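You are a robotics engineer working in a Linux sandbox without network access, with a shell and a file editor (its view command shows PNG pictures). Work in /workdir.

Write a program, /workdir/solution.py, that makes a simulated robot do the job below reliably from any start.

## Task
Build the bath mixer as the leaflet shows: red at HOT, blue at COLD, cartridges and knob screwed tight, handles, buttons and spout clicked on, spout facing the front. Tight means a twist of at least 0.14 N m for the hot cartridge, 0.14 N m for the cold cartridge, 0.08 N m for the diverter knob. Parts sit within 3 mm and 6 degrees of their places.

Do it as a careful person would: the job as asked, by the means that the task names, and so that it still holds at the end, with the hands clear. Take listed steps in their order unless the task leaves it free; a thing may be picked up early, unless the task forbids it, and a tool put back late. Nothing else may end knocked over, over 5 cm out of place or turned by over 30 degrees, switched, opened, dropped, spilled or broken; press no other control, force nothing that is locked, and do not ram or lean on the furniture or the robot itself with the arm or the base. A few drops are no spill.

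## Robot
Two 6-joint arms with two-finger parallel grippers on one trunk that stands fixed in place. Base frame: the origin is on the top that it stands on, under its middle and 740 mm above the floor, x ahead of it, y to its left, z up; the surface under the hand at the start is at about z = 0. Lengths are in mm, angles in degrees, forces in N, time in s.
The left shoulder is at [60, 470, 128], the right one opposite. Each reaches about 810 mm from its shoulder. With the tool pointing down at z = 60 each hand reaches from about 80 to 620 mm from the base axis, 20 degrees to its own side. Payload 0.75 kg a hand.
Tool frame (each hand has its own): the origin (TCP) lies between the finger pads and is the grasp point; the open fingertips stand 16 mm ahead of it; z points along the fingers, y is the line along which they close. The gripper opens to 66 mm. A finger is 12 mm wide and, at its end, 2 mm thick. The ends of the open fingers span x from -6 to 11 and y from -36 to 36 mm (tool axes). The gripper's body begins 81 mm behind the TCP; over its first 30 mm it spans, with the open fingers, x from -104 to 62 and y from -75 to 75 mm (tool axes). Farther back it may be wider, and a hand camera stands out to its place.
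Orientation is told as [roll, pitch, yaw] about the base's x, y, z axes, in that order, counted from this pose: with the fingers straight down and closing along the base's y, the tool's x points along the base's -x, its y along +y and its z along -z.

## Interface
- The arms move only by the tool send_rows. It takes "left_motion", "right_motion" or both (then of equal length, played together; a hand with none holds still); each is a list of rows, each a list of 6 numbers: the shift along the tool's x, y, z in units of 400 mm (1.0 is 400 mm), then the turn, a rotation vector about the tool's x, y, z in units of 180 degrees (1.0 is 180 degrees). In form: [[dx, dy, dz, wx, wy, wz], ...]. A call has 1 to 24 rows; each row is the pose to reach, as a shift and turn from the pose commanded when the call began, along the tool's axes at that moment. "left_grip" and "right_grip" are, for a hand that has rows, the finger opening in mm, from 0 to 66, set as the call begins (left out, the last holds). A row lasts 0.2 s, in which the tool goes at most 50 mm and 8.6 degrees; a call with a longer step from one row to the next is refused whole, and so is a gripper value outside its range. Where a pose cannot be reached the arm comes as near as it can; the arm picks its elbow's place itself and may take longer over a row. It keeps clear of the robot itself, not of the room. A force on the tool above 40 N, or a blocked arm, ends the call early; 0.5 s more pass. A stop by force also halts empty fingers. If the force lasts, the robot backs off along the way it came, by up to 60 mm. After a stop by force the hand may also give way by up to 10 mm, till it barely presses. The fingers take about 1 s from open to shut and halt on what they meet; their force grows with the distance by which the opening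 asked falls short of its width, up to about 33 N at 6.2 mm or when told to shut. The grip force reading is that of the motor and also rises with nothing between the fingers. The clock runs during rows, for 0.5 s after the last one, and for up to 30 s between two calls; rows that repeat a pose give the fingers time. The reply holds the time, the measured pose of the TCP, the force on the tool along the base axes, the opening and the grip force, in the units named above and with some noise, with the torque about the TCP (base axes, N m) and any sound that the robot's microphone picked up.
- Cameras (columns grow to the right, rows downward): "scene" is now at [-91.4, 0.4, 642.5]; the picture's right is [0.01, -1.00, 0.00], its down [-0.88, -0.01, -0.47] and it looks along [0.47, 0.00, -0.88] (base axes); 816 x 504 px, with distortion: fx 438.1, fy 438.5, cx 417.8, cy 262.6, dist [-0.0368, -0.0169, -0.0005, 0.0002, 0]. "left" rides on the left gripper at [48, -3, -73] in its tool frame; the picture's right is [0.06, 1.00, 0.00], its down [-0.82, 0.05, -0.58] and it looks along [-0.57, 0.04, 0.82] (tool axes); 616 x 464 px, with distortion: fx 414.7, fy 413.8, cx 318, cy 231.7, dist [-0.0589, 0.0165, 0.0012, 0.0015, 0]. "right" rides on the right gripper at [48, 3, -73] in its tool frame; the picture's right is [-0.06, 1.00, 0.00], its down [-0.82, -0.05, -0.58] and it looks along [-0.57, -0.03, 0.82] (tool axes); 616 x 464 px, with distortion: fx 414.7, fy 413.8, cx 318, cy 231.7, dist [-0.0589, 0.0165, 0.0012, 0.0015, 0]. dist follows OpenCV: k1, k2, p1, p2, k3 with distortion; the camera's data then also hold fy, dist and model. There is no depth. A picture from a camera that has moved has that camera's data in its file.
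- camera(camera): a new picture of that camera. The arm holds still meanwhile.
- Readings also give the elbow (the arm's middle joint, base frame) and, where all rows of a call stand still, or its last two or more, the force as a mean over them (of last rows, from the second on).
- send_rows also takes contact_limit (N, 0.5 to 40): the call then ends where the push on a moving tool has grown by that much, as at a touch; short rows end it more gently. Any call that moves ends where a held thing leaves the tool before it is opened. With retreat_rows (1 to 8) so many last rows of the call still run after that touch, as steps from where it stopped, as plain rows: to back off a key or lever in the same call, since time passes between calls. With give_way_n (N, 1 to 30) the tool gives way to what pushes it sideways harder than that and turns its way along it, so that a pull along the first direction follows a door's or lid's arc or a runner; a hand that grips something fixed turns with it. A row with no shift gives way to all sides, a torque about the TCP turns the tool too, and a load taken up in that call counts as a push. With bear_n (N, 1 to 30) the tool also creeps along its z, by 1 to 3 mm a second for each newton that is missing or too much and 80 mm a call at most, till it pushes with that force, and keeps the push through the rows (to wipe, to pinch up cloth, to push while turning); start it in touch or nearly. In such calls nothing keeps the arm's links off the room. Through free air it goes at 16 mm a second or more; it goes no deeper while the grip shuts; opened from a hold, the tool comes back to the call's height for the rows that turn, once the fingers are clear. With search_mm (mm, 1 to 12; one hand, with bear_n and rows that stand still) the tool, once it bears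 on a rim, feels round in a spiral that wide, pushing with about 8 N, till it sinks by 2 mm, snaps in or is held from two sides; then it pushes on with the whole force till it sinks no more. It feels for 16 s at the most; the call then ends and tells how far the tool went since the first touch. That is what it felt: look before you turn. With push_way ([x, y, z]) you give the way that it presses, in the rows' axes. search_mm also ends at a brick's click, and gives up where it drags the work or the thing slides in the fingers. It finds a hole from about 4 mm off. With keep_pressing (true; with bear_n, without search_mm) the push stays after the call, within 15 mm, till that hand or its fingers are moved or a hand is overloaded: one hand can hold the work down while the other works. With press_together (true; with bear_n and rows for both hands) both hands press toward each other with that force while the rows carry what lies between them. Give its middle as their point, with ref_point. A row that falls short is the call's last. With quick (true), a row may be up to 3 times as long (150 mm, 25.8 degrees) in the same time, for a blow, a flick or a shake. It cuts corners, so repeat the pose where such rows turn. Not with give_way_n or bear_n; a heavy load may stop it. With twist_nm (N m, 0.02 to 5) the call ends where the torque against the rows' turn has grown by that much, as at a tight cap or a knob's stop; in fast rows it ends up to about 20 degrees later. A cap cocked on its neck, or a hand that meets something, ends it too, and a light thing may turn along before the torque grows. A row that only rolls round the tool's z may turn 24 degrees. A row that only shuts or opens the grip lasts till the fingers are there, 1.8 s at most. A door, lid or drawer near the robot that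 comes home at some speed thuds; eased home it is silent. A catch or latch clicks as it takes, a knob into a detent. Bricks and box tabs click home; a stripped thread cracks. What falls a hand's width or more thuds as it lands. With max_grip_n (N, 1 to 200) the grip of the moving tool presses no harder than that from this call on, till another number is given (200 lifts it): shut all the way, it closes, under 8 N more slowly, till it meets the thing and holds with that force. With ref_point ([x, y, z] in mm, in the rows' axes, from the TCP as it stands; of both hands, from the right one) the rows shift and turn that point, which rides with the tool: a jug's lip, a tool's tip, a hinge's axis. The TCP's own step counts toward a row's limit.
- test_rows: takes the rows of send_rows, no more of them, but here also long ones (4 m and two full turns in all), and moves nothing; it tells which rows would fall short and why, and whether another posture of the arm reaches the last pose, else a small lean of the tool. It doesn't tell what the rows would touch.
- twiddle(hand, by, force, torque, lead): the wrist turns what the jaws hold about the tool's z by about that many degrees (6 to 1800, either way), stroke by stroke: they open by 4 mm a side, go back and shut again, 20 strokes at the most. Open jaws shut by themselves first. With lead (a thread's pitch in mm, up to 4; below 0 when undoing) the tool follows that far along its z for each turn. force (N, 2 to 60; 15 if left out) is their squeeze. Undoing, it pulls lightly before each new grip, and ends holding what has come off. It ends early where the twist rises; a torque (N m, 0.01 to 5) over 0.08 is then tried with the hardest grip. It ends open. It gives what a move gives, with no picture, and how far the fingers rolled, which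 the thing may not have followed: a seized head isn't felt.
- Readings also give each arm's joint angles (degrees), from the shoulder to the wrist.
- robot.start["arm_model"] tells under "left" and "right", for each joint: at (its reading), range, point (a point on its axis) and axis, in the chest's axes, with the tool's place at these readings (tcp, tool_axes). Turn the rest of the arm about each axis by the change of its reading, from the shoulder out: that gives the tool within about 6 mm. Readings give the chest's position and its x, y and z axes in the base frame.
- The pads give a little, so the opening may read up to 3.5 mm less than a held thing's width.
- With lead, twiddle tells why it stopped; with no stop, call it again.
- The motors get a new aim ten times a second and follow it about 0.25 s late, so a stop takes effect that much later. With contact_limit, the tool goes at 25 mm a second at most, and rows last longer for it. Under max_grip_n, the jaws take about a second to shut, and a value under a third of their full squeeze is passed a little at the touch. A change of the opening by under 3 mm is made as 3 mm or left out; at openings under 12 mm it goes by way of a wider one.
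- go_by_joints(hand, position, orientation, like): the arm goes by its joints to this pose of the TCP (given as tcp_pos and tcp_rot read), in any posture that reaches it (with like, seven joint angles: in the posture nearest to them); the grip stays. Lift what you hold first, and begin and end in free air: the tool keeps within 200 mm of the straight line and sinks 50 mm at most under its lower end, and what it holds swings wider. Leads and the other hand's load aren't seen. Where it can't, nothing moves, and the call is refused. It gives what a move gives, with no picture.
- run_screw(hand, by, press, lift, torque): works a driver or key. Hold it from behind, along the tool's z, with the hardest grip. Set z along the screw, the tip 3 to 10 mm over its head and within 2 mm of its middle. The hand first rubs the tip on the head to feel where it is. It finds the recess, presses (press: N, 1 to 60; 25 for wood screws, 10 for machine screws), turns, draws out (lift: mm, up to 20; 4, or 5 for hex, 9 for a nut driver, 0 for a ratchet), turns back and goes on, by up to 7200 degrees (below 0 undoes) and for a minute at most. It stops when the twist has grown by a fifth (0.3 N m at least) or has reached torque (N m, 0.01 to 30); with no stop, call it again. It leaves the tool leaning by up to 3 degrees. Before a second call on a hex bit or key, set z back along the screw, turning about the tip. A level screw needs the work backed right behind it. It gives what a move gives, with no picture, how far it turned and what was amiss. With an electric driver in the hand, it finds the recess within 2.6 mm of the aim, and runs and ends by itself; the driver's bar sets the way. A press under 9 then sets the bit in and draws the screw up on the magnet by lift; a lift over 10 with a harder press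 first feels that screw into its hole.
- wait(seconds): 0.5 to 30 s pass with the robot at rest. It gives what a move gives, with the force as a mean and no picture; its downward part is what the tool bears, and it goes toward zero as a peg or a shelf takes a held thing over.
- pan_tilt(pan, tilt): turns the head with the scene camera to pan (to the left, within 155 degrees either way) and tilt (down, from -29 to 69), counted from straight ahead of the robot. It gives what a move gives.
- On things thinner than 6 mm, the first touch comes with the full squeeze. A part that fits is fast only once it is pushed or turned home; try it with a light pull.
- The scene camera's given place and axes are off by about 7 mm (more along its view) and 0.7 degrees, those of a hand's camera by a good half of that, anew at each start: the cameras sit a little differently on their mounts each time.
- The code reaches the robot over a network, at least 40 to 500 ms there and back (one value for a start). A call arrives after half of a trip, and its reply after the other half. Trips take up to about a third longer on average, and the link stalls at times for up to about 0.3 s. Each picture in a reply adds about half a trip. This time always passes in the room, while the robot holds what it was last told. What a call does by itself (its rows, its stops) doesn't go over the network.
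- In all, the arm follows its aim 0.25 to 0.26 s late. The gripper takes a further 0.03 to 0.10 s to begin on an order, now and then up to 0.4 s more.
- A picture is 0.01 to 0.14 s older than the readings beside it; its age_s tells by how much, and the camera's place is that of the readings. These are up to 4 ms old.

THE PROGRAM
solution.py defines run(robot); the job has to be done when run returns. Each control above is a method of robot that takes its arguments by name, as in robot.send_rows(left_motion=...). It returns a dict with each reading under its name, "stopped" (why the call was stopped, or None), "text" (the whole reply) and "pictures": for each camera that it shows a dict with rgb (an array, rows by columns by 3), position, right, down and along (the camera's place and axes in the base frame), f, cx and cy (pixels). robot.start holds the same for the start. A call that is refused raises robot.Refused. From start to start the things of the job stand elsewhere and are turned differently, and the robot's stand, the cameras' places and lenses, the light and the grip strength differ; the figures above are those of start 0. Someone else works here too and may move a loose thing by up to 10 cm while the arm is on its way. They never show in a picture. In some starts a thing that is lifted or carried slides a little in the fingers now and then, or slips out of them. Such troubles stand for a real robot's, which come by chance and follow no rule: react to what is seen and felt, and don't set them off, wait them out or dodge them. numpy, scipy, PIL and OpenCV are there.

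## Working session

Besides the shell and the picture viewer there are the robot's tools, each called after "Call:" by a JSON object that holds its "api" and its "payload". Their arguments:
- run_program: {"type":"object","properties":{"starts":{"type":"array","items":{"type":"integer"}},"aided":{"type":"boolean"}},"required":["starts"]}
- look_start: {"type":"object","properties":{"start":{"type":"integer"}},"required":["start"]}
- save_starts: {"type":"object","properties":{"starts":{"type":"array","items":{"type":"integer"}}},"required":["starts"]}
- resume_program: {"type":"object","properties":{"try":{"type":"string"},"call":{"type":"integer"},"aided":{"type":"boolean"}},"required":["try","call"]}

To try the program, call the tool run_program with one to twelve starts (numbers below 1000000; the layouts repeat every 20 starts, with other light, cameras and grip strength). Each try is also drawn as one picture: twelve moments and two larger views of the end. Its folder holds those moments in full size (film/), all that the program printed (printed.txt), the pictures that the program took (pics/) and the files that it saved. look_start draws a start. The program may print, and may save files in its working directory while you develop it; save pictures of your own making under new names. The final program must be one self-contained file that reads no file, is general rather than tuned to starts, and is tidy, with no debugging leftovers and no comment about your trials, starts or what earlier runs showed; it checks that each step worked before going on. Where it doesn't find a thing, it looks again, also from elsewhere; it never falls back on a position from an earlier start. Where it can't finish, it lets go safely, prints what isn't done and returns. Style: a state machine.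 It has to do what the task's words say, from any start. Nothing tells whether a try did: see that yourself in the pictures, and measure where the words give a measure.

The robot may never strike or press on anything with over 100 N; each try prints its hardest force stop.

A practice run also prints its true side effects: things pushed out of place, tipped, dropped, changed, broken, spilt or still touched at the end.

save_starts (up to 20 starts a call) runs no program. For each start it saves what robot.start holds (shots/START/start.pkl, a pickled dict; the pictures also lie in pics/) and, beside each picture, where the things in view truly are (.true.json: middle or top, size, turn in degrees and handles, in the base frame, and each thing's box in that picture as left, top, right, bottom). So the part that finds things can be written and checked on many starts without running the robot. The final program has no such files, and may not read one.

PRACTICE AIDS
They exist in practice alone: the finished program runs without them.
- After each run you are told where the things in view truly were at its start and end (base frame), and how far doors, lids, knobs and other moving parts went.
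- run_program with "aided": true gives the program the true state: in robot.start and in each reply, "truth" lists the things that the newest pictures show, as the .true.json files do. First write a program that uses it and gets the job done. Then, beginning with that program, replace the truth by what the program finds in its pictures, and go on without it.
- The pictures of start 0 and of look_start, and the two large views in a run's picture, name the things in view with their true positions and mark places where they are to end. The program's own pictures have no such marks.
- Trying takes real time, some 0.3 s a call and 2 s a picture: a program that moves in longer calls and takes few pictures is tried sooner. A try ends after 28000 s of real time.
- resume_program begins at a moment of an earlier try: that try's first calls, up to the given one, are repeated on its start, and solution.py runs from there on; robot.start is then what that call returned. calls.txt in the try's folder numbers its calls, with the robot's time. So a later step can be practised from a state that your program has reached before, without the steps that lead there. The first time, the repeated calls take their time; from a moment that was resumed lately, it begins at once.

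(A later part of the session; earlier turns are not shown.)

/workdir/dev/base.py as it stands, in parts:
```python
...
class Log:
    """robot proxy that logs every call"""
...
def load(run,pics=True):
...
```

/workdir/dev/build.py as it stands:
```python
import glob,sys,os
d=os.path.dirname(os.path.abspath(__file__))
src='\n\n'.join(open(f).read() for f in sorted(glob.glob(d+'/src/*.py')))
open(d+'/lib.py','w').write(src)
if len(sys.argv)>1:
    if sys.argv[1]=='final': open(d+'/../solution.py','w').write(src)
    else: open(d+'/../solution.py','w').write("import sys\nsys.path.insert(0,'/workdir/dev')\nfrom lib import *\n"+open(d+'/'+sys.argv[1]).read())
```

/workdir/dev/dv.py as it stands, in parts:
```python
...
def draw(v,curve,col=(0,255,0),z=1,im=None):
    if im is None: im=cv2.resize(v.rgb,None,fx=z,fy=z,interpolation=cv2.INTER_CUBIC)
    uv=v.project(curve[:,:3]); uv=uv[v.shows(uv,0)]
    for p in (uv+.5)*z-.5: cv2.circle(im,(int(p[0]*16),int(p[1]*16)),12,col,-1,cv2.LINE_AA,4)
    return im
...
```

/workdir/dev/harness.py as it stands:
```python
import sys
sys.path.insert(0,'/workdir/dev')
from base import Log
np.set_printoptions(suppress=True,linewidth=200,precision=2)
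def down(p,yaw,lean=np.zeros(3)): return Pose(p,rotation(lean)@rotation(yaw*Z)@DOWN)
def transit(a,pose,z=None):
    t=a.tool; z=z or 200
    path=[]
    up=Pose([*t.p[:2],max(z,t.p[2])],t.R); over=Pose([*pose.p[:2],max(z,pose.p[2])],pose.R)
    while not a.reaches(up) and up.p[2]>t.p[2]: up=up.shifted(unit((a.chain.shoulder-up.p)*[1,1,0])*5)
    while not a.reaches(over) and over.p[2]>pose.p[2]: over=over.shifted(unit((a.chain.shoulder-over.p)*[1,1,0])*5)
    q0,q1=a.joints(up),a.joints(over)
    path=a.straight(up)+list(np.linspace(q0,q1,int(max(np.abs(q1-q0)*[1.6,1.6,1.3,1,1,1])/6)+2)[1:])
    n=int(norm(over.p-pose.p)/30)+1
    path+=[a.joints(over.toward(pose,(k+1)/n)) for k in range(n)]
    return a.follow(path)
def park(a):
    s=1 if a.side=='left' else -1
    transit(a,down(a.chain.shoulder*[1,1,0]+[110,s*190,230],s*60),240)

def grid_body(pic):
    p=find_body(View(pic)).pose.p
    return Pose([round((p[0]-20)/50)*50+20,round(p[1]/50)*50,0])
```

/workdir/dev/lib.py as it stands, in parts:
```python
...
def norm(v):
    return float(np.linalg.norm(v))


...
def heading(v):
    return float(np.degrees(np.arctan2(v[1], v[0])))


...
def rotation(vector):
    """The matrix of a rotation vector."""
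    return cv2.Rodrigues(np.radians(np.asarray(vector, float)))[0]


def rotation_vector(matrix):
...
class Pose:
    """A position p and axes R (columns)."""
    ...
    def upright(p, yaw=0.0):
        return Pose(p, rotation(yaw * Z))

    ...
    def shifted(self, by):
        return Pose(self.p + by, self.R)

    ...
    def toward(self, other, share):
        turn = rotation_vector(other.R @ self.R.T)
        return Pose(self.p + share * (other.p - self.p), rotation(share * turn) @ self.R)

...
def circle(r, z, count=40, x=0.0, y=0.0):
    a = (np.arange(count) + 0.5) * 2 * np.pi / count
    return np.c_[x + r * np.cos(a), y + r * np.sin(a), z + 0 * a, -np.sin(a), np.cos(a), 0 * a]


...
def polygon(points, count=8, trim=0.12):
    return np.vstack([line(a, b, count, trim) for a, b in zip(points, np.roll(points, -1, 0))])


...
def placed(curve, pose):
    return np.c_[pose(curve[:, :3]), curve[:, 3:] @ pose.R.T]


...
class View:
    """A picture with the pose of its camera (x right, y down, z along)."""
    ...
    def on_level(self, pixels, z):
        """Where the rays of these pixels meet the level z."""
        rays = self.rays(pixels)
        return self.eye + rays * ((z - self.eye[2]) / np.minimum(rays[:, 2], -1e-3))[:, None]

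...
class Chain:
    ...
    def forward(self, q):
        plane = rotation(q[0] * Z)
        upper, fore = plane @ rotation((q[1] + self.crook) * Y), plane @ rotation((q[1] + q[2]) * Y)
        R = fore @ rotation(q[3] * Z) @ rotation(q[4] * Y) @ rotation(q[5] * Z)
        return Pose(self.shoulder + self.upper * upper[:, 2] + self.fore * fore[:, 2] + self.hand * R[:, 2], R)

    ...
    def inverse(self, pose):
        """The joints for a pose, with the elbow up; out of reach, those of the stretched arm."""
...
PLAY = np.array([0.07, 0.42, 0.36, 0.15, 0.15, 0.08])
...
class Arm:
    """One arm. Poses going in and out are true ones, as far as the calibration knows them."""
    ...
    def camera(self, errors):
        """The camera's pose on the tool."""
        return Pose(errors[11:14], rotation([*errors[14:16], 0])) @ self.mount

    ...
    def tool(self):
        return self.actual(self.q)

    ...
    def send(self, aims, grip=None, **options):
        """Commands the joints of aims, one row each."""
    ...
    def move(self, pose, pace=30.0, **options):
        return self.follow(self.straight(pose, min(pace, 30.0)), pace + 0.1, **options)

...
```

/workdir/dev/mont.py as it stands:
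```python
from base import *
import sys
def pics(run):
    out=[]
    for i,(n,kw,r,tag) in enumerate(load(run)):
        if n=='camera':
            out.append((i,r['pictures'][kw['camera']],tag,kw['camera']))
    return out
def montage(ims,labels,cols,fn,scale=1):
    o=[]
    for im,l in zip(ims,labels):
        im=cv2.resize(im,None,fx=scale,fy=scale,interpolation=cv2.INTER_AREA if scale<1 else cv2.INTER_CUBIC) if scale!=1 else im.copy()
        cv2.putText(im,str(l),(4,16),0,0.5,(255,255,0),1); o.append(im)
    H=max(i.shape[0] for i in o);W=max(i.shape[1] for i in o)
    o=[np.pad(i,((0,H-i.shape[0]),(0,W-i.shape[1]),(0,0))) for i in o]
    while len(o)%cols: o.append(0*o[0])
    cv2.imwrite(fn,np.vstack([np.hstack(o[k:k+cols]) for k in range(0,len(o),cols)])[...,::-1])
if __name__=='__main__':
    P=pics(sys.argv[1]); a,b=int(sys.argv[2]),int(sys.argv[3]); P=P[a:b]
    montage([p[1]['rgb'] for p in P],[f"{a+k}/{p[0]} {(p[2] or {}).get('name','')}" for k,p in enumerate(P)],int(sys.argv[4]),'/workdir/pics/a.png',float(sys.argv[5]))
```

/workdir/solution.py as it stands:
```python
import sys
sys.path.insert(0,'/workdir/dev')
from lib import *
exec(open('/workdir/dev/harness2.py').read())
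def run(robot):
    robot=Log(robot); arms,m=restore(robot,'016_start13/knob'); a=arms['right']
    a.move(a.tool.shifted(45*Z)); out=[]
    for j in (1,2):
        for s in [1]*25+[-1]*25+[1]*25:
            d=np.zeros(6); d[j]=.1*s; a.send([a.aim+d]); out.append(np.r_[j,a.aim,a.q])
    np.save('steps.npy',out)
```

View /workdir/pics/a.png

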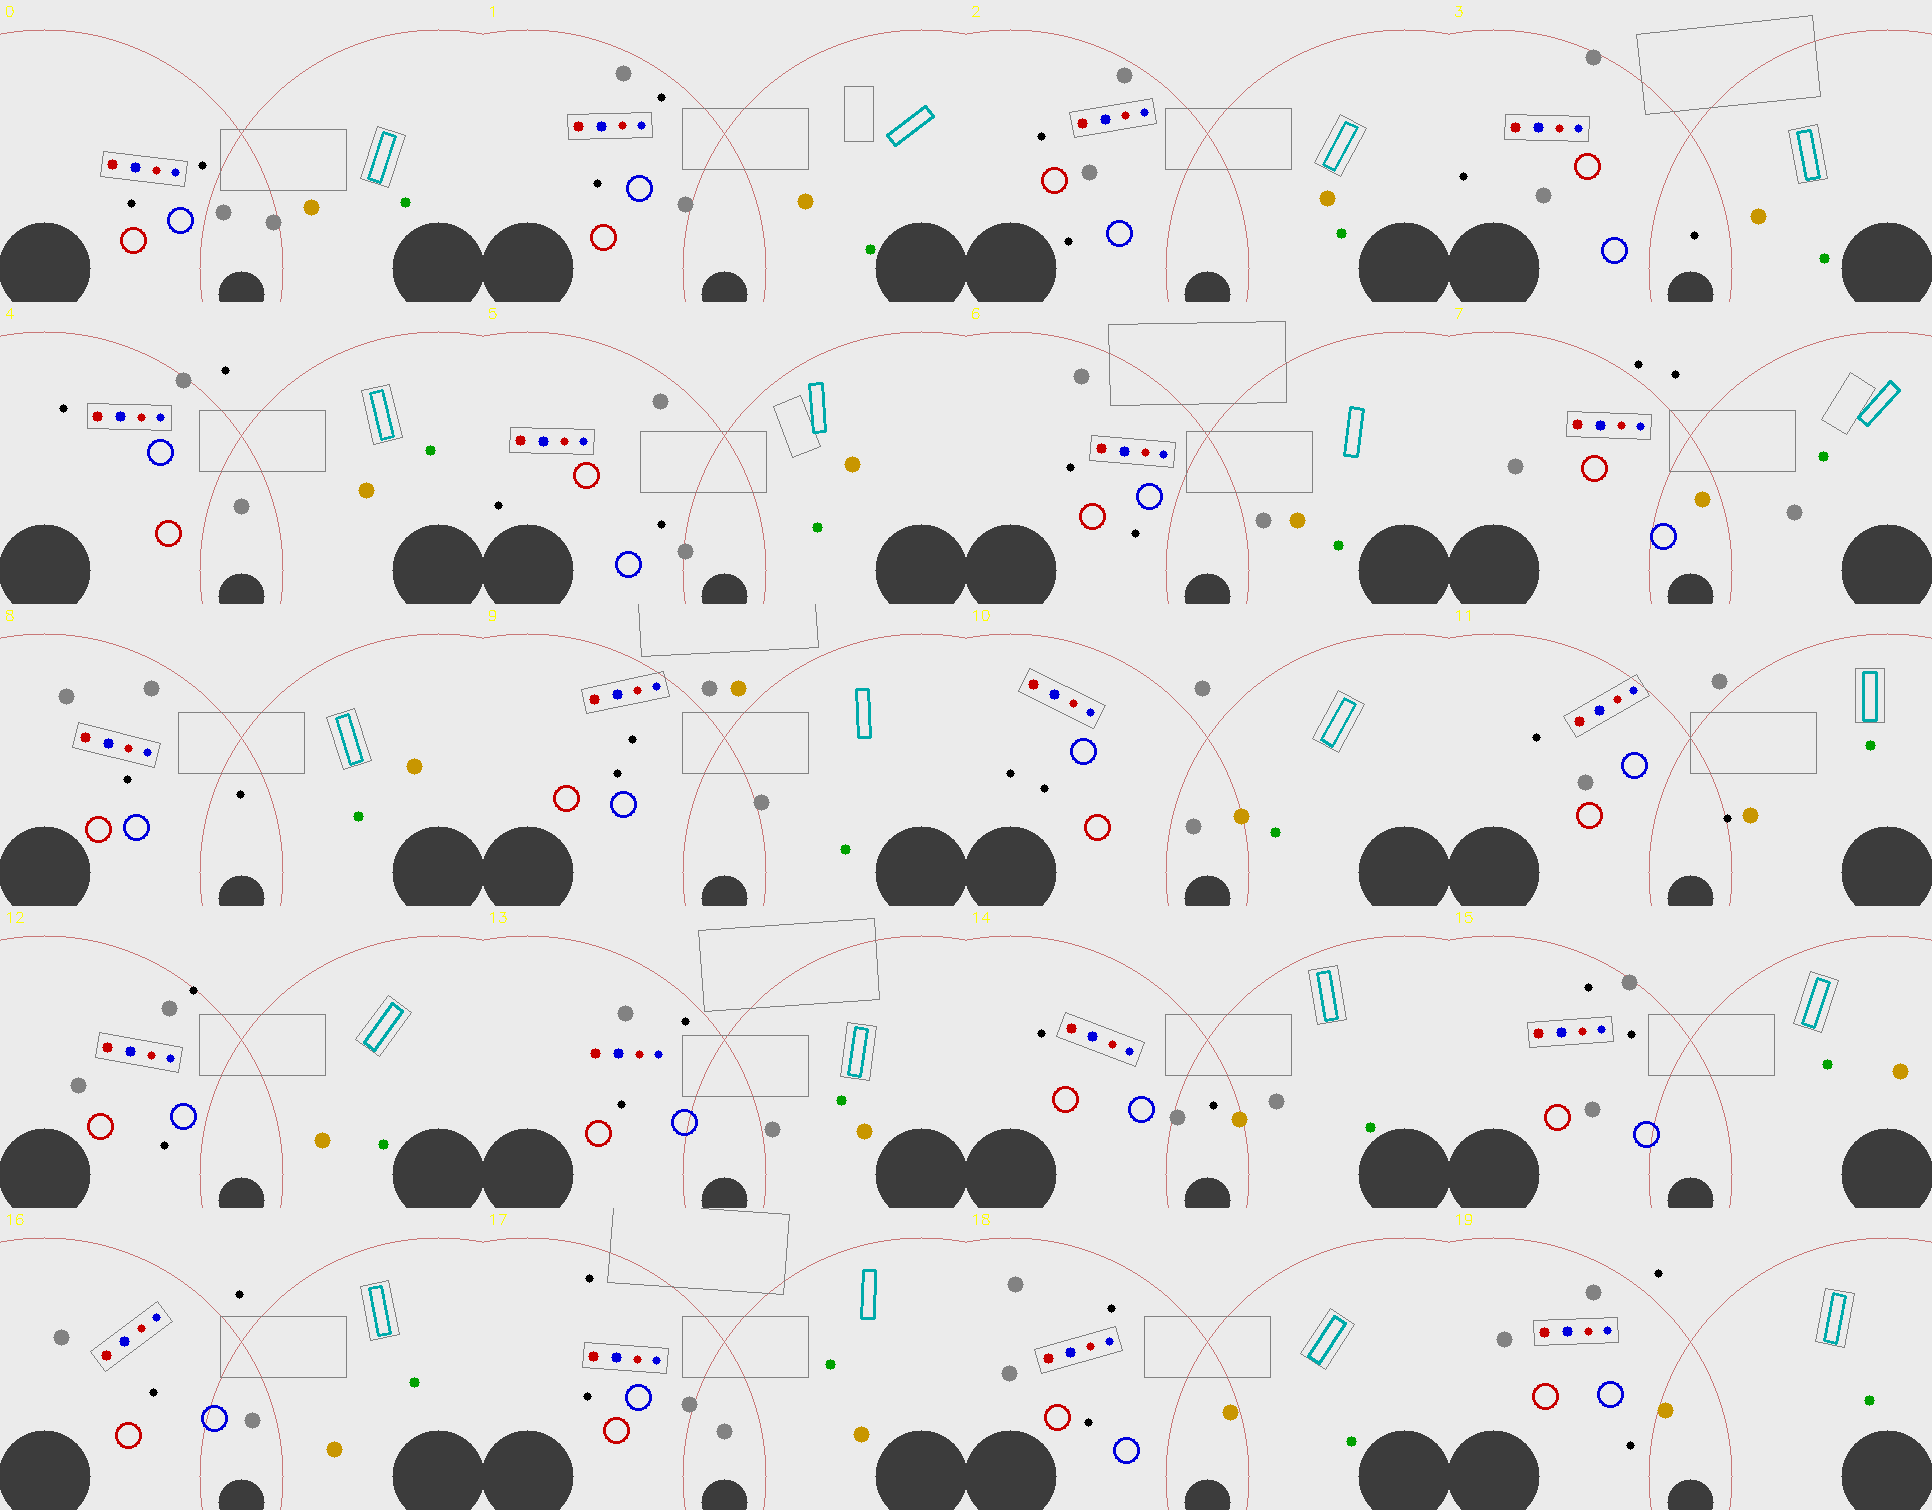

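```bash
cd /workdir/dev; cat > e11.py <<'E'
exec(open('/workdir/dev/harness2.py').read())
def cart(a,by,rows=1,hold=0,**o):
    c=a.chain.forward(a.aim); g=Pose(c.p+by[:3],rotation(by[3:])@c.R)
    return a.send([a.chain.inverse(c.toward(g,(k+1)/rows)) for k in range(rows)]+[a.chain.inverse(g)]*hold,**o)
def err(a,g): return np.r_[g.p-a.tool.p,rotation_vector(g.R@a.tool.R.T)]
def run(robot):
    robot=Log(robot); L,R=Arm(robot,'left'),Arm(robot,'right'); park(R)
    out=[]
    for p,y in(((307,40,185),-60),((357,90,185),-20),((250,200,160),-90),((330,10,170),-60)):
        for mode in 'AB':
            g=down(p,y)
            transit(L,down([250,300,220],-40),220); transit(L,g.shifted(12*Z),200)
            row=[]
            for k in range(4):
                e=err(L,g); row.append(e[:3])
                if mode=='A': cart(L,e)
                else: L.move(g)
            row.append(err(L,g)[:3]); r0=err(L,g)[3:]
            for k in range(4):
                g=g.shifted(-3*Z)
                if mode=='A': cart(L,np.r_[0,0,-3,0,0,0])
                else: L.move(g,3)
                row.append(err(L,g)[:3])
            print(mode,' '.join('%.1f,%.1f,%.1f'%tuple(e) for e in row),'|',r0.round(1),err(L,g)[3:].round(1))
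E
python3 build.py e11.py
```

```text
(no output)
```

Call:
{"api": "run_program", "payload": {"starts": [13]}}

```text
start 13: the program ran to its end; ended at 125 s after 82 calls; force stops 0; side effects: none; picture: runs/019_start13/film.png
truly, at the start (base frame, mm): valve seat middle [227.0, 246.0, 6.0], turned -45.0 degrees; valve shroud middle [444.0, 236.0, 14.0], turned 11.0 degrees; valve seat middle [425.0, 92.0, 6.0], turned -111.0 degrees; valve shroud middle [167.0, -115.0, 14.0], turned -171.0 degrees; spout collar middle [164.0, -334.0, 6.0], turned 10.0 degrees; hot cartridge middle [350.0, 308.0, 35.0], turned -91.0 degrees; hot cross handle middle [159.0, 299.0, 14.0], turned 4.0 degrees; hot index button middle [347.0, 203.0, 20.0], turned -91.0 degrees; cold cartridge middle [348.0, 253.0, 35.0], turned -91.0 degrees; cold cross handle middle [185.0, 96.0, 14.0], turned -105.0 degrees; cold index button middle [346.0, 158.0, 20.0], turned -91.0 degrees; bath spout middle [352.0, -318.0, 62.0], turned -98.0 degrees; diverter knob middle [236.0, -279.0, 15.0], turned -111.0 degrees; bath mixer body middle [320.0, -50.0, 42.0], turned -90.0 degrees; mixer leaflet middle [560.0, -154.0, 133.0], turned -86.0 degrees; spout block middle [354.0, -319.0, 36.0], turned -98.0 degrees
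truly, at the end (base frame, mm): valve seat middle [227.0, 246.0, 6.0], turned -45.0 degrees; valve shroud middle [444.0, 236.0, 14.0], turned 11.0 degrees; valve seat middle [425.0, 92.0, 6.0], turned -111.0 degrees; valve shroud middle [167.0, -115.0, 14.0], turned -171.0 degrees; spout collar middle [164.0, -334.0, 6.0], turned 10.0 degrees; hot cartridge middle [350.0, 308.0, 35.0], turned -91.0 degrees; hot cross handle middle [159.0, 299.0, 14.0], turned 4.0 degrees; hot index button middle [347.0, 203.0, 20.0], turned -91.0 degrees; cold cartridge middle [348.0, 253.0, 35.0], turned -91.0 degrees; cold cross handle middle [185.0, 96.0, 14.0], turned -105.0 degrees; cold index button middle [346.0, 158.0, 20.0], turned -91.0 degrees; bath spout middle [352.0, -318.0, 62.0], turned -98.0 degrees; diverter knob middle [236.0, -279.0, 15.0], turned -111.0 degrees; bath mixer body middle [320.0, -50.0, 42.0], turned -90.0 degrees; cartridge block middle [348.0, 233.0, 9.0], turned -91.0 degrees; mixer leaflet middle [560.0, -154.0, 133.0], turned -86.0 degrees
A -0.1,-3.3,-15.7 -1.2,1.6,-2.6 -0.0,0.7,2.2 0.1,0.5,2.2 0.7,-0.5,2.5 1.0,-0.7,1.7 0.7,-0.6,0.2 0.7,-0.5,1.2 0.5,-0.2,-0.4 | [-0.3 -0.2  0. ] [-0.3 -0.2 -0. ]
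B 0.3,-3.4,-15.9 -1.2,1.2,2.5 0.2,1.5,4.2 0.8,0.3,3.5 0.9,0.1,1.3 0.7,0.3,-1.7 -0.1,0.2,-1.8 -0.3,-1.1,-1.6 -0.8,0.4,-0.7 | [-0.2 -0.1  0.1] [ 0.   0.  -0.1]
A 1.0,-0.2,-13.8 -0.5,1.4,2.5 -0.0,1.1,3.2 0.6,0.0,3.2 0.5,-1.8,2.6 0.2,-1.2,-0.7 -0.6,-0.6,-2.2 -0.6,-0.6,-2.1 -0.4,-0.7,-0.2 | [-0.7 -0.4  0.3] [-0.5 -0.1  0.3]
B -0.7,-2.1,-14.5 -1.0,0.2,1.6 1.0,1.5,3.0 -0.2,-0.5,3.8 -1.0,0.7,1.2 0.7,0.1,-1.2 -0.2,-0.5,-2.9 -0.5,0.2,-0.5 0.3,0.1,-2.1 | [-0.1  0.   0. ] [0.1 0.1 0. ]
A 0.5,-0.2,-12.1 -0.1,0.9,0.9 -0.0,0.5,3.5 0.2,-0.5,3.8 0.8,-1.8,2.9 0.5,-1.4,-0.3 -0.7,-0.1,-3.6 -0.6,0.0,-3.9 -1.0,0.5,-5.2 | [-0.6 -0.6 -0.2] [ 0.3  0.1 -0.2]
B -1.4,-1.3,-12.8 -0.4,0.0,1.4 1.0,0.1,0.4 1.1,0.5,0.2 -0.7,0.5,0.6 0.6,-0.2,-0.8 -0.5,0.6,-1.2 -1.1,-1.0,0.6 0.4,0.0,-0.3 | [ 0.2  0.3 -0. ] [-0.1  0.   0.4]
A -4.3,-1.4,-3.7 -1.1,0.0,0.4 -0.2,0.2,0.0 0.1,-0.1,-0.2 2.1,-1.3,-1.4 1.3,-0.2,-6.1 1.4,-0.2,-4.6 1.1,0.4,-4.9 1.7,0.0,-2.0 | [-0.2 -0.1 -0.1] [-0.3 -0.2 -0.2]
B -2.1,1.7,-1.6 -0.0,-1.5,-0.5 0.6,0.3,-0.1 1.6,0.6,-1.1 0.2,-0.9,-7.1 -0.0,0.1,1.9 0.9,0.5,0.3 -1.2,-0.8,1.2 0.1,0.1,3.1 | [ 0.2  0.3 -0.1] [-0.3 -0.3 -0. ]
```

```bash
cd /workdir/dev
cat > e12.py <<'E'
exec(open('/workdir/dev/harness2.py').read())
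def run(robot):
    robot=Log(robot); L,R=Arm(robot,'left'),Arm(robot,'right'); park(R); park(L)
    robot.camera(camera='scene')
E
python3 build.py e12.py; cat > t15.py <<'E'
from dv import *
ims=[]
for r in('014_start13','008_start12','008_start5','008_start11'):
    P=[e[2]['pictures']['scene'] for e in load('/workdir/runs/'+r) if e[0]=='camera' and e[1]['camera']=='scene']
    ims.append(P[0]['rgb'])
montage(ims,range(4),2,'/workdir/pics/a.png',1.2)
E
python3 t15.py
```

```text
(no output)
```

View /workdir/pics/a.png

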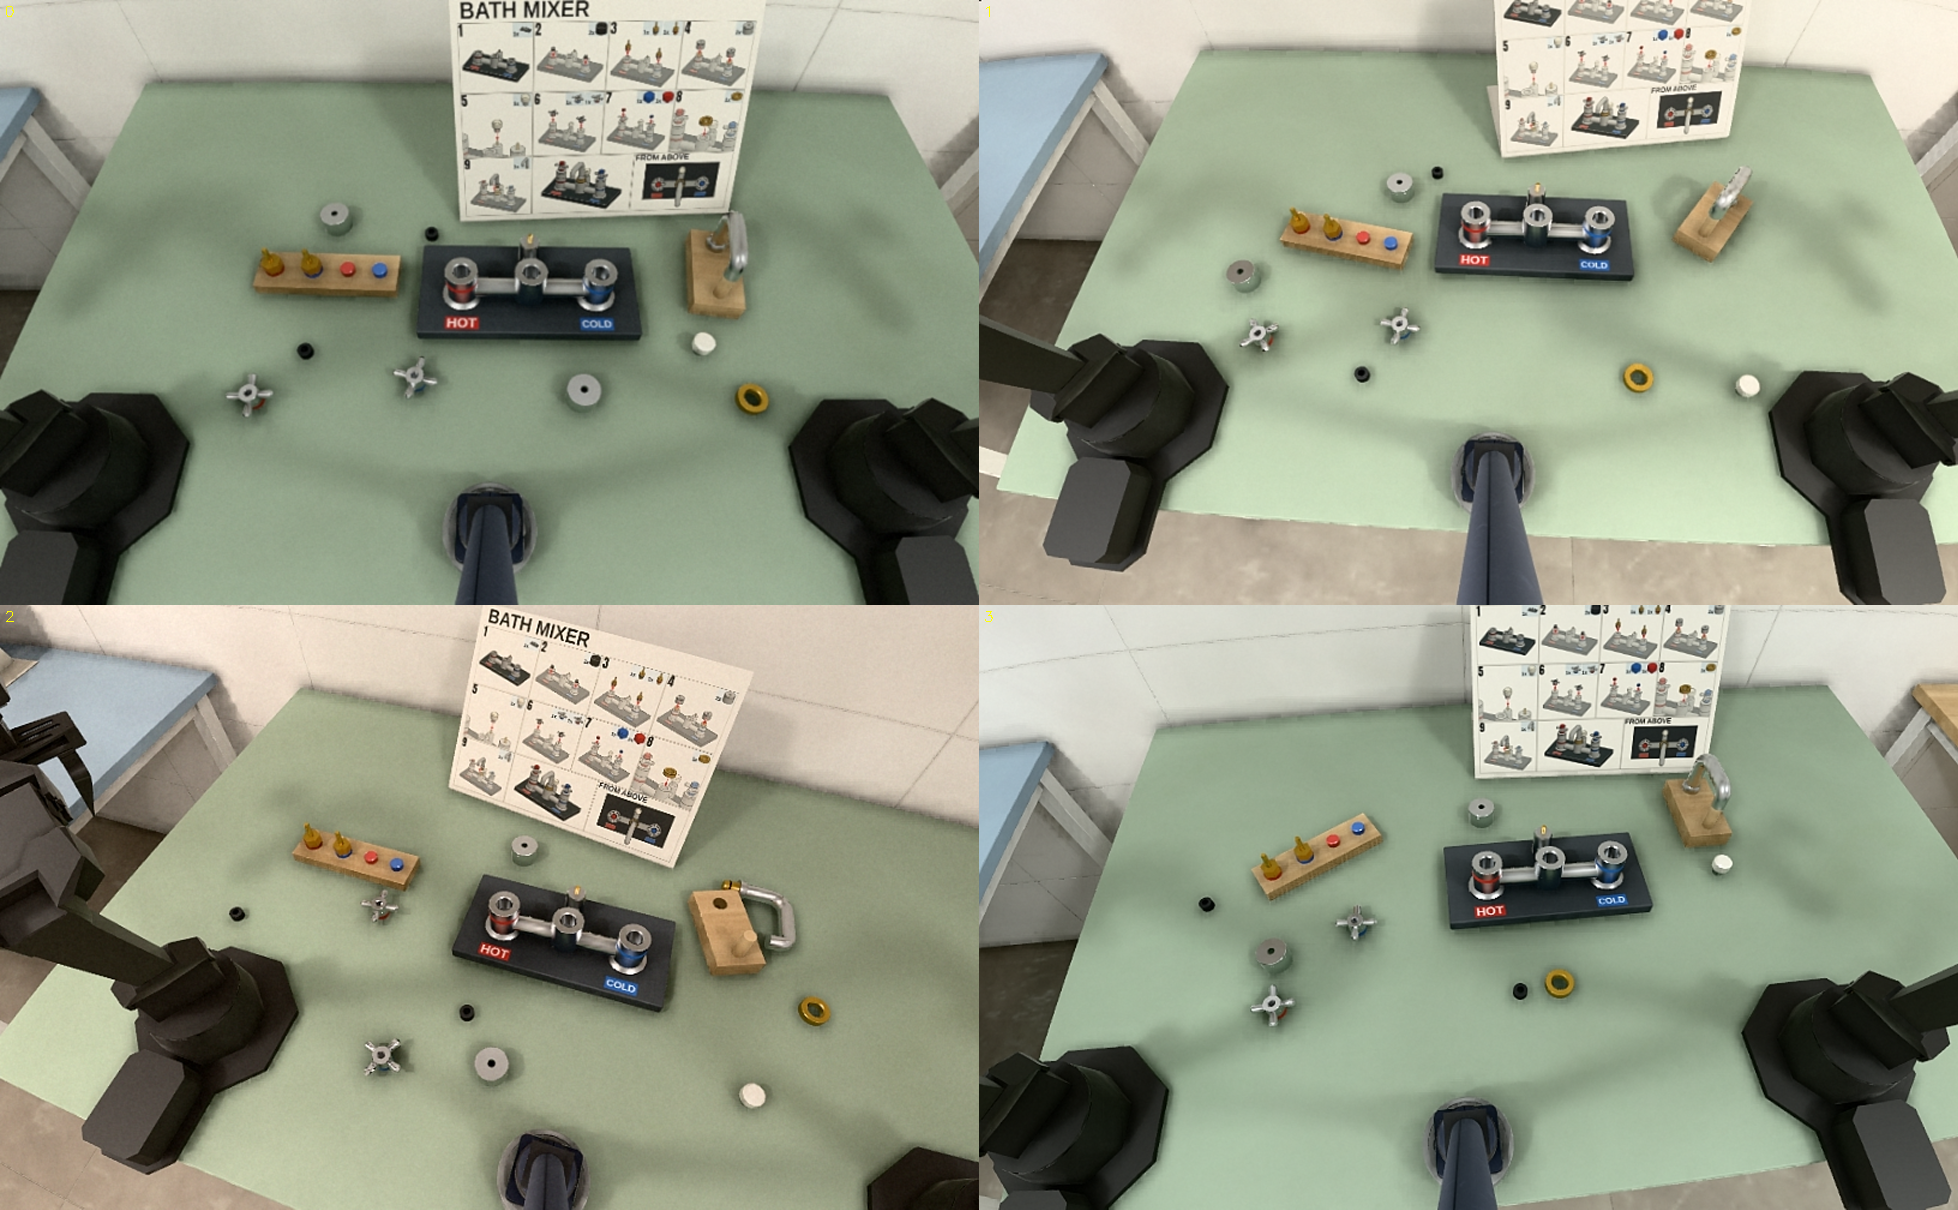

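```bash
cd /workdir/dev; cat > t16.py <<'E'
from dv import *
P=[e[2]['pictures']['scene'] for e in load('/workdir/runs/008_start5') if e[0]=='camera' and e[1]['camera']=='scene']
v=View(P[0]); T=[t for e in load('/workdir/runs/008_start5',False) for t in e[2].get('truth') or [] if 'leaf' in t['name']]; print(T[:1])
def lf(P,eye):
    return polygon(np.array([[0,210,P['z']],[0,-210,P['z']],[P['d'],-210,P['h']],[P['d'],210,P['h']]]),30,.03)
ims=[]
def extra(v,im):
    for s in(1,-1):
        for r,z in((105,15),(60,75),(55,150)): draw(v,circle(r,z,60,60,470*s),(255,255,0),2,im)
    for r,z in((55,5),(45,60),(22,200),(22,400)): draw(v,circle(r,z,60,0,0),(255,255,0),2,im)
c=v.on_level(np.array([[450,787-604],[677,866-604]])/1.2,0); print(c,norm(c[0]-c[1]))
p=Pose.upright(c.mean(0),heading(c[0]-c[1])-90)
im=None
for d,h,col in((134,265,(255,0,0)),(100,265,(0,0,255))): im=draw(v,placed(lf(dict(z=0,d=d,h=h),0),p),col,2,im)
extra(v,im); ims.append(im[:1008,:1300])
P=[e[2]['pictures']['scene'] for e in load('/workdir/runs/014_start13') if e[0]=='camera' and e[1]['camera']=='scene']
v=View(P[0]); p=Pose.upright([560,-154,0],4)@Pose([-96.5,0,0]); im=None
for d,h,col in((134,265,(255,0,0)),(100,265,(0,0,255))): im=draw(v,placed(lf(dict(z=0,d=d,h=h),0),p),col,2,im)
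extra(v,im); ims.append(im[:,700:])
montage(ims,range(2),2,'/workdir/pics/a.png',.75)
E
python3 t16.py
```

```text
[]
[[574.   327.8    0.  ]
 [510.86 -88.83   0.  ]] 421.38903220601446
```

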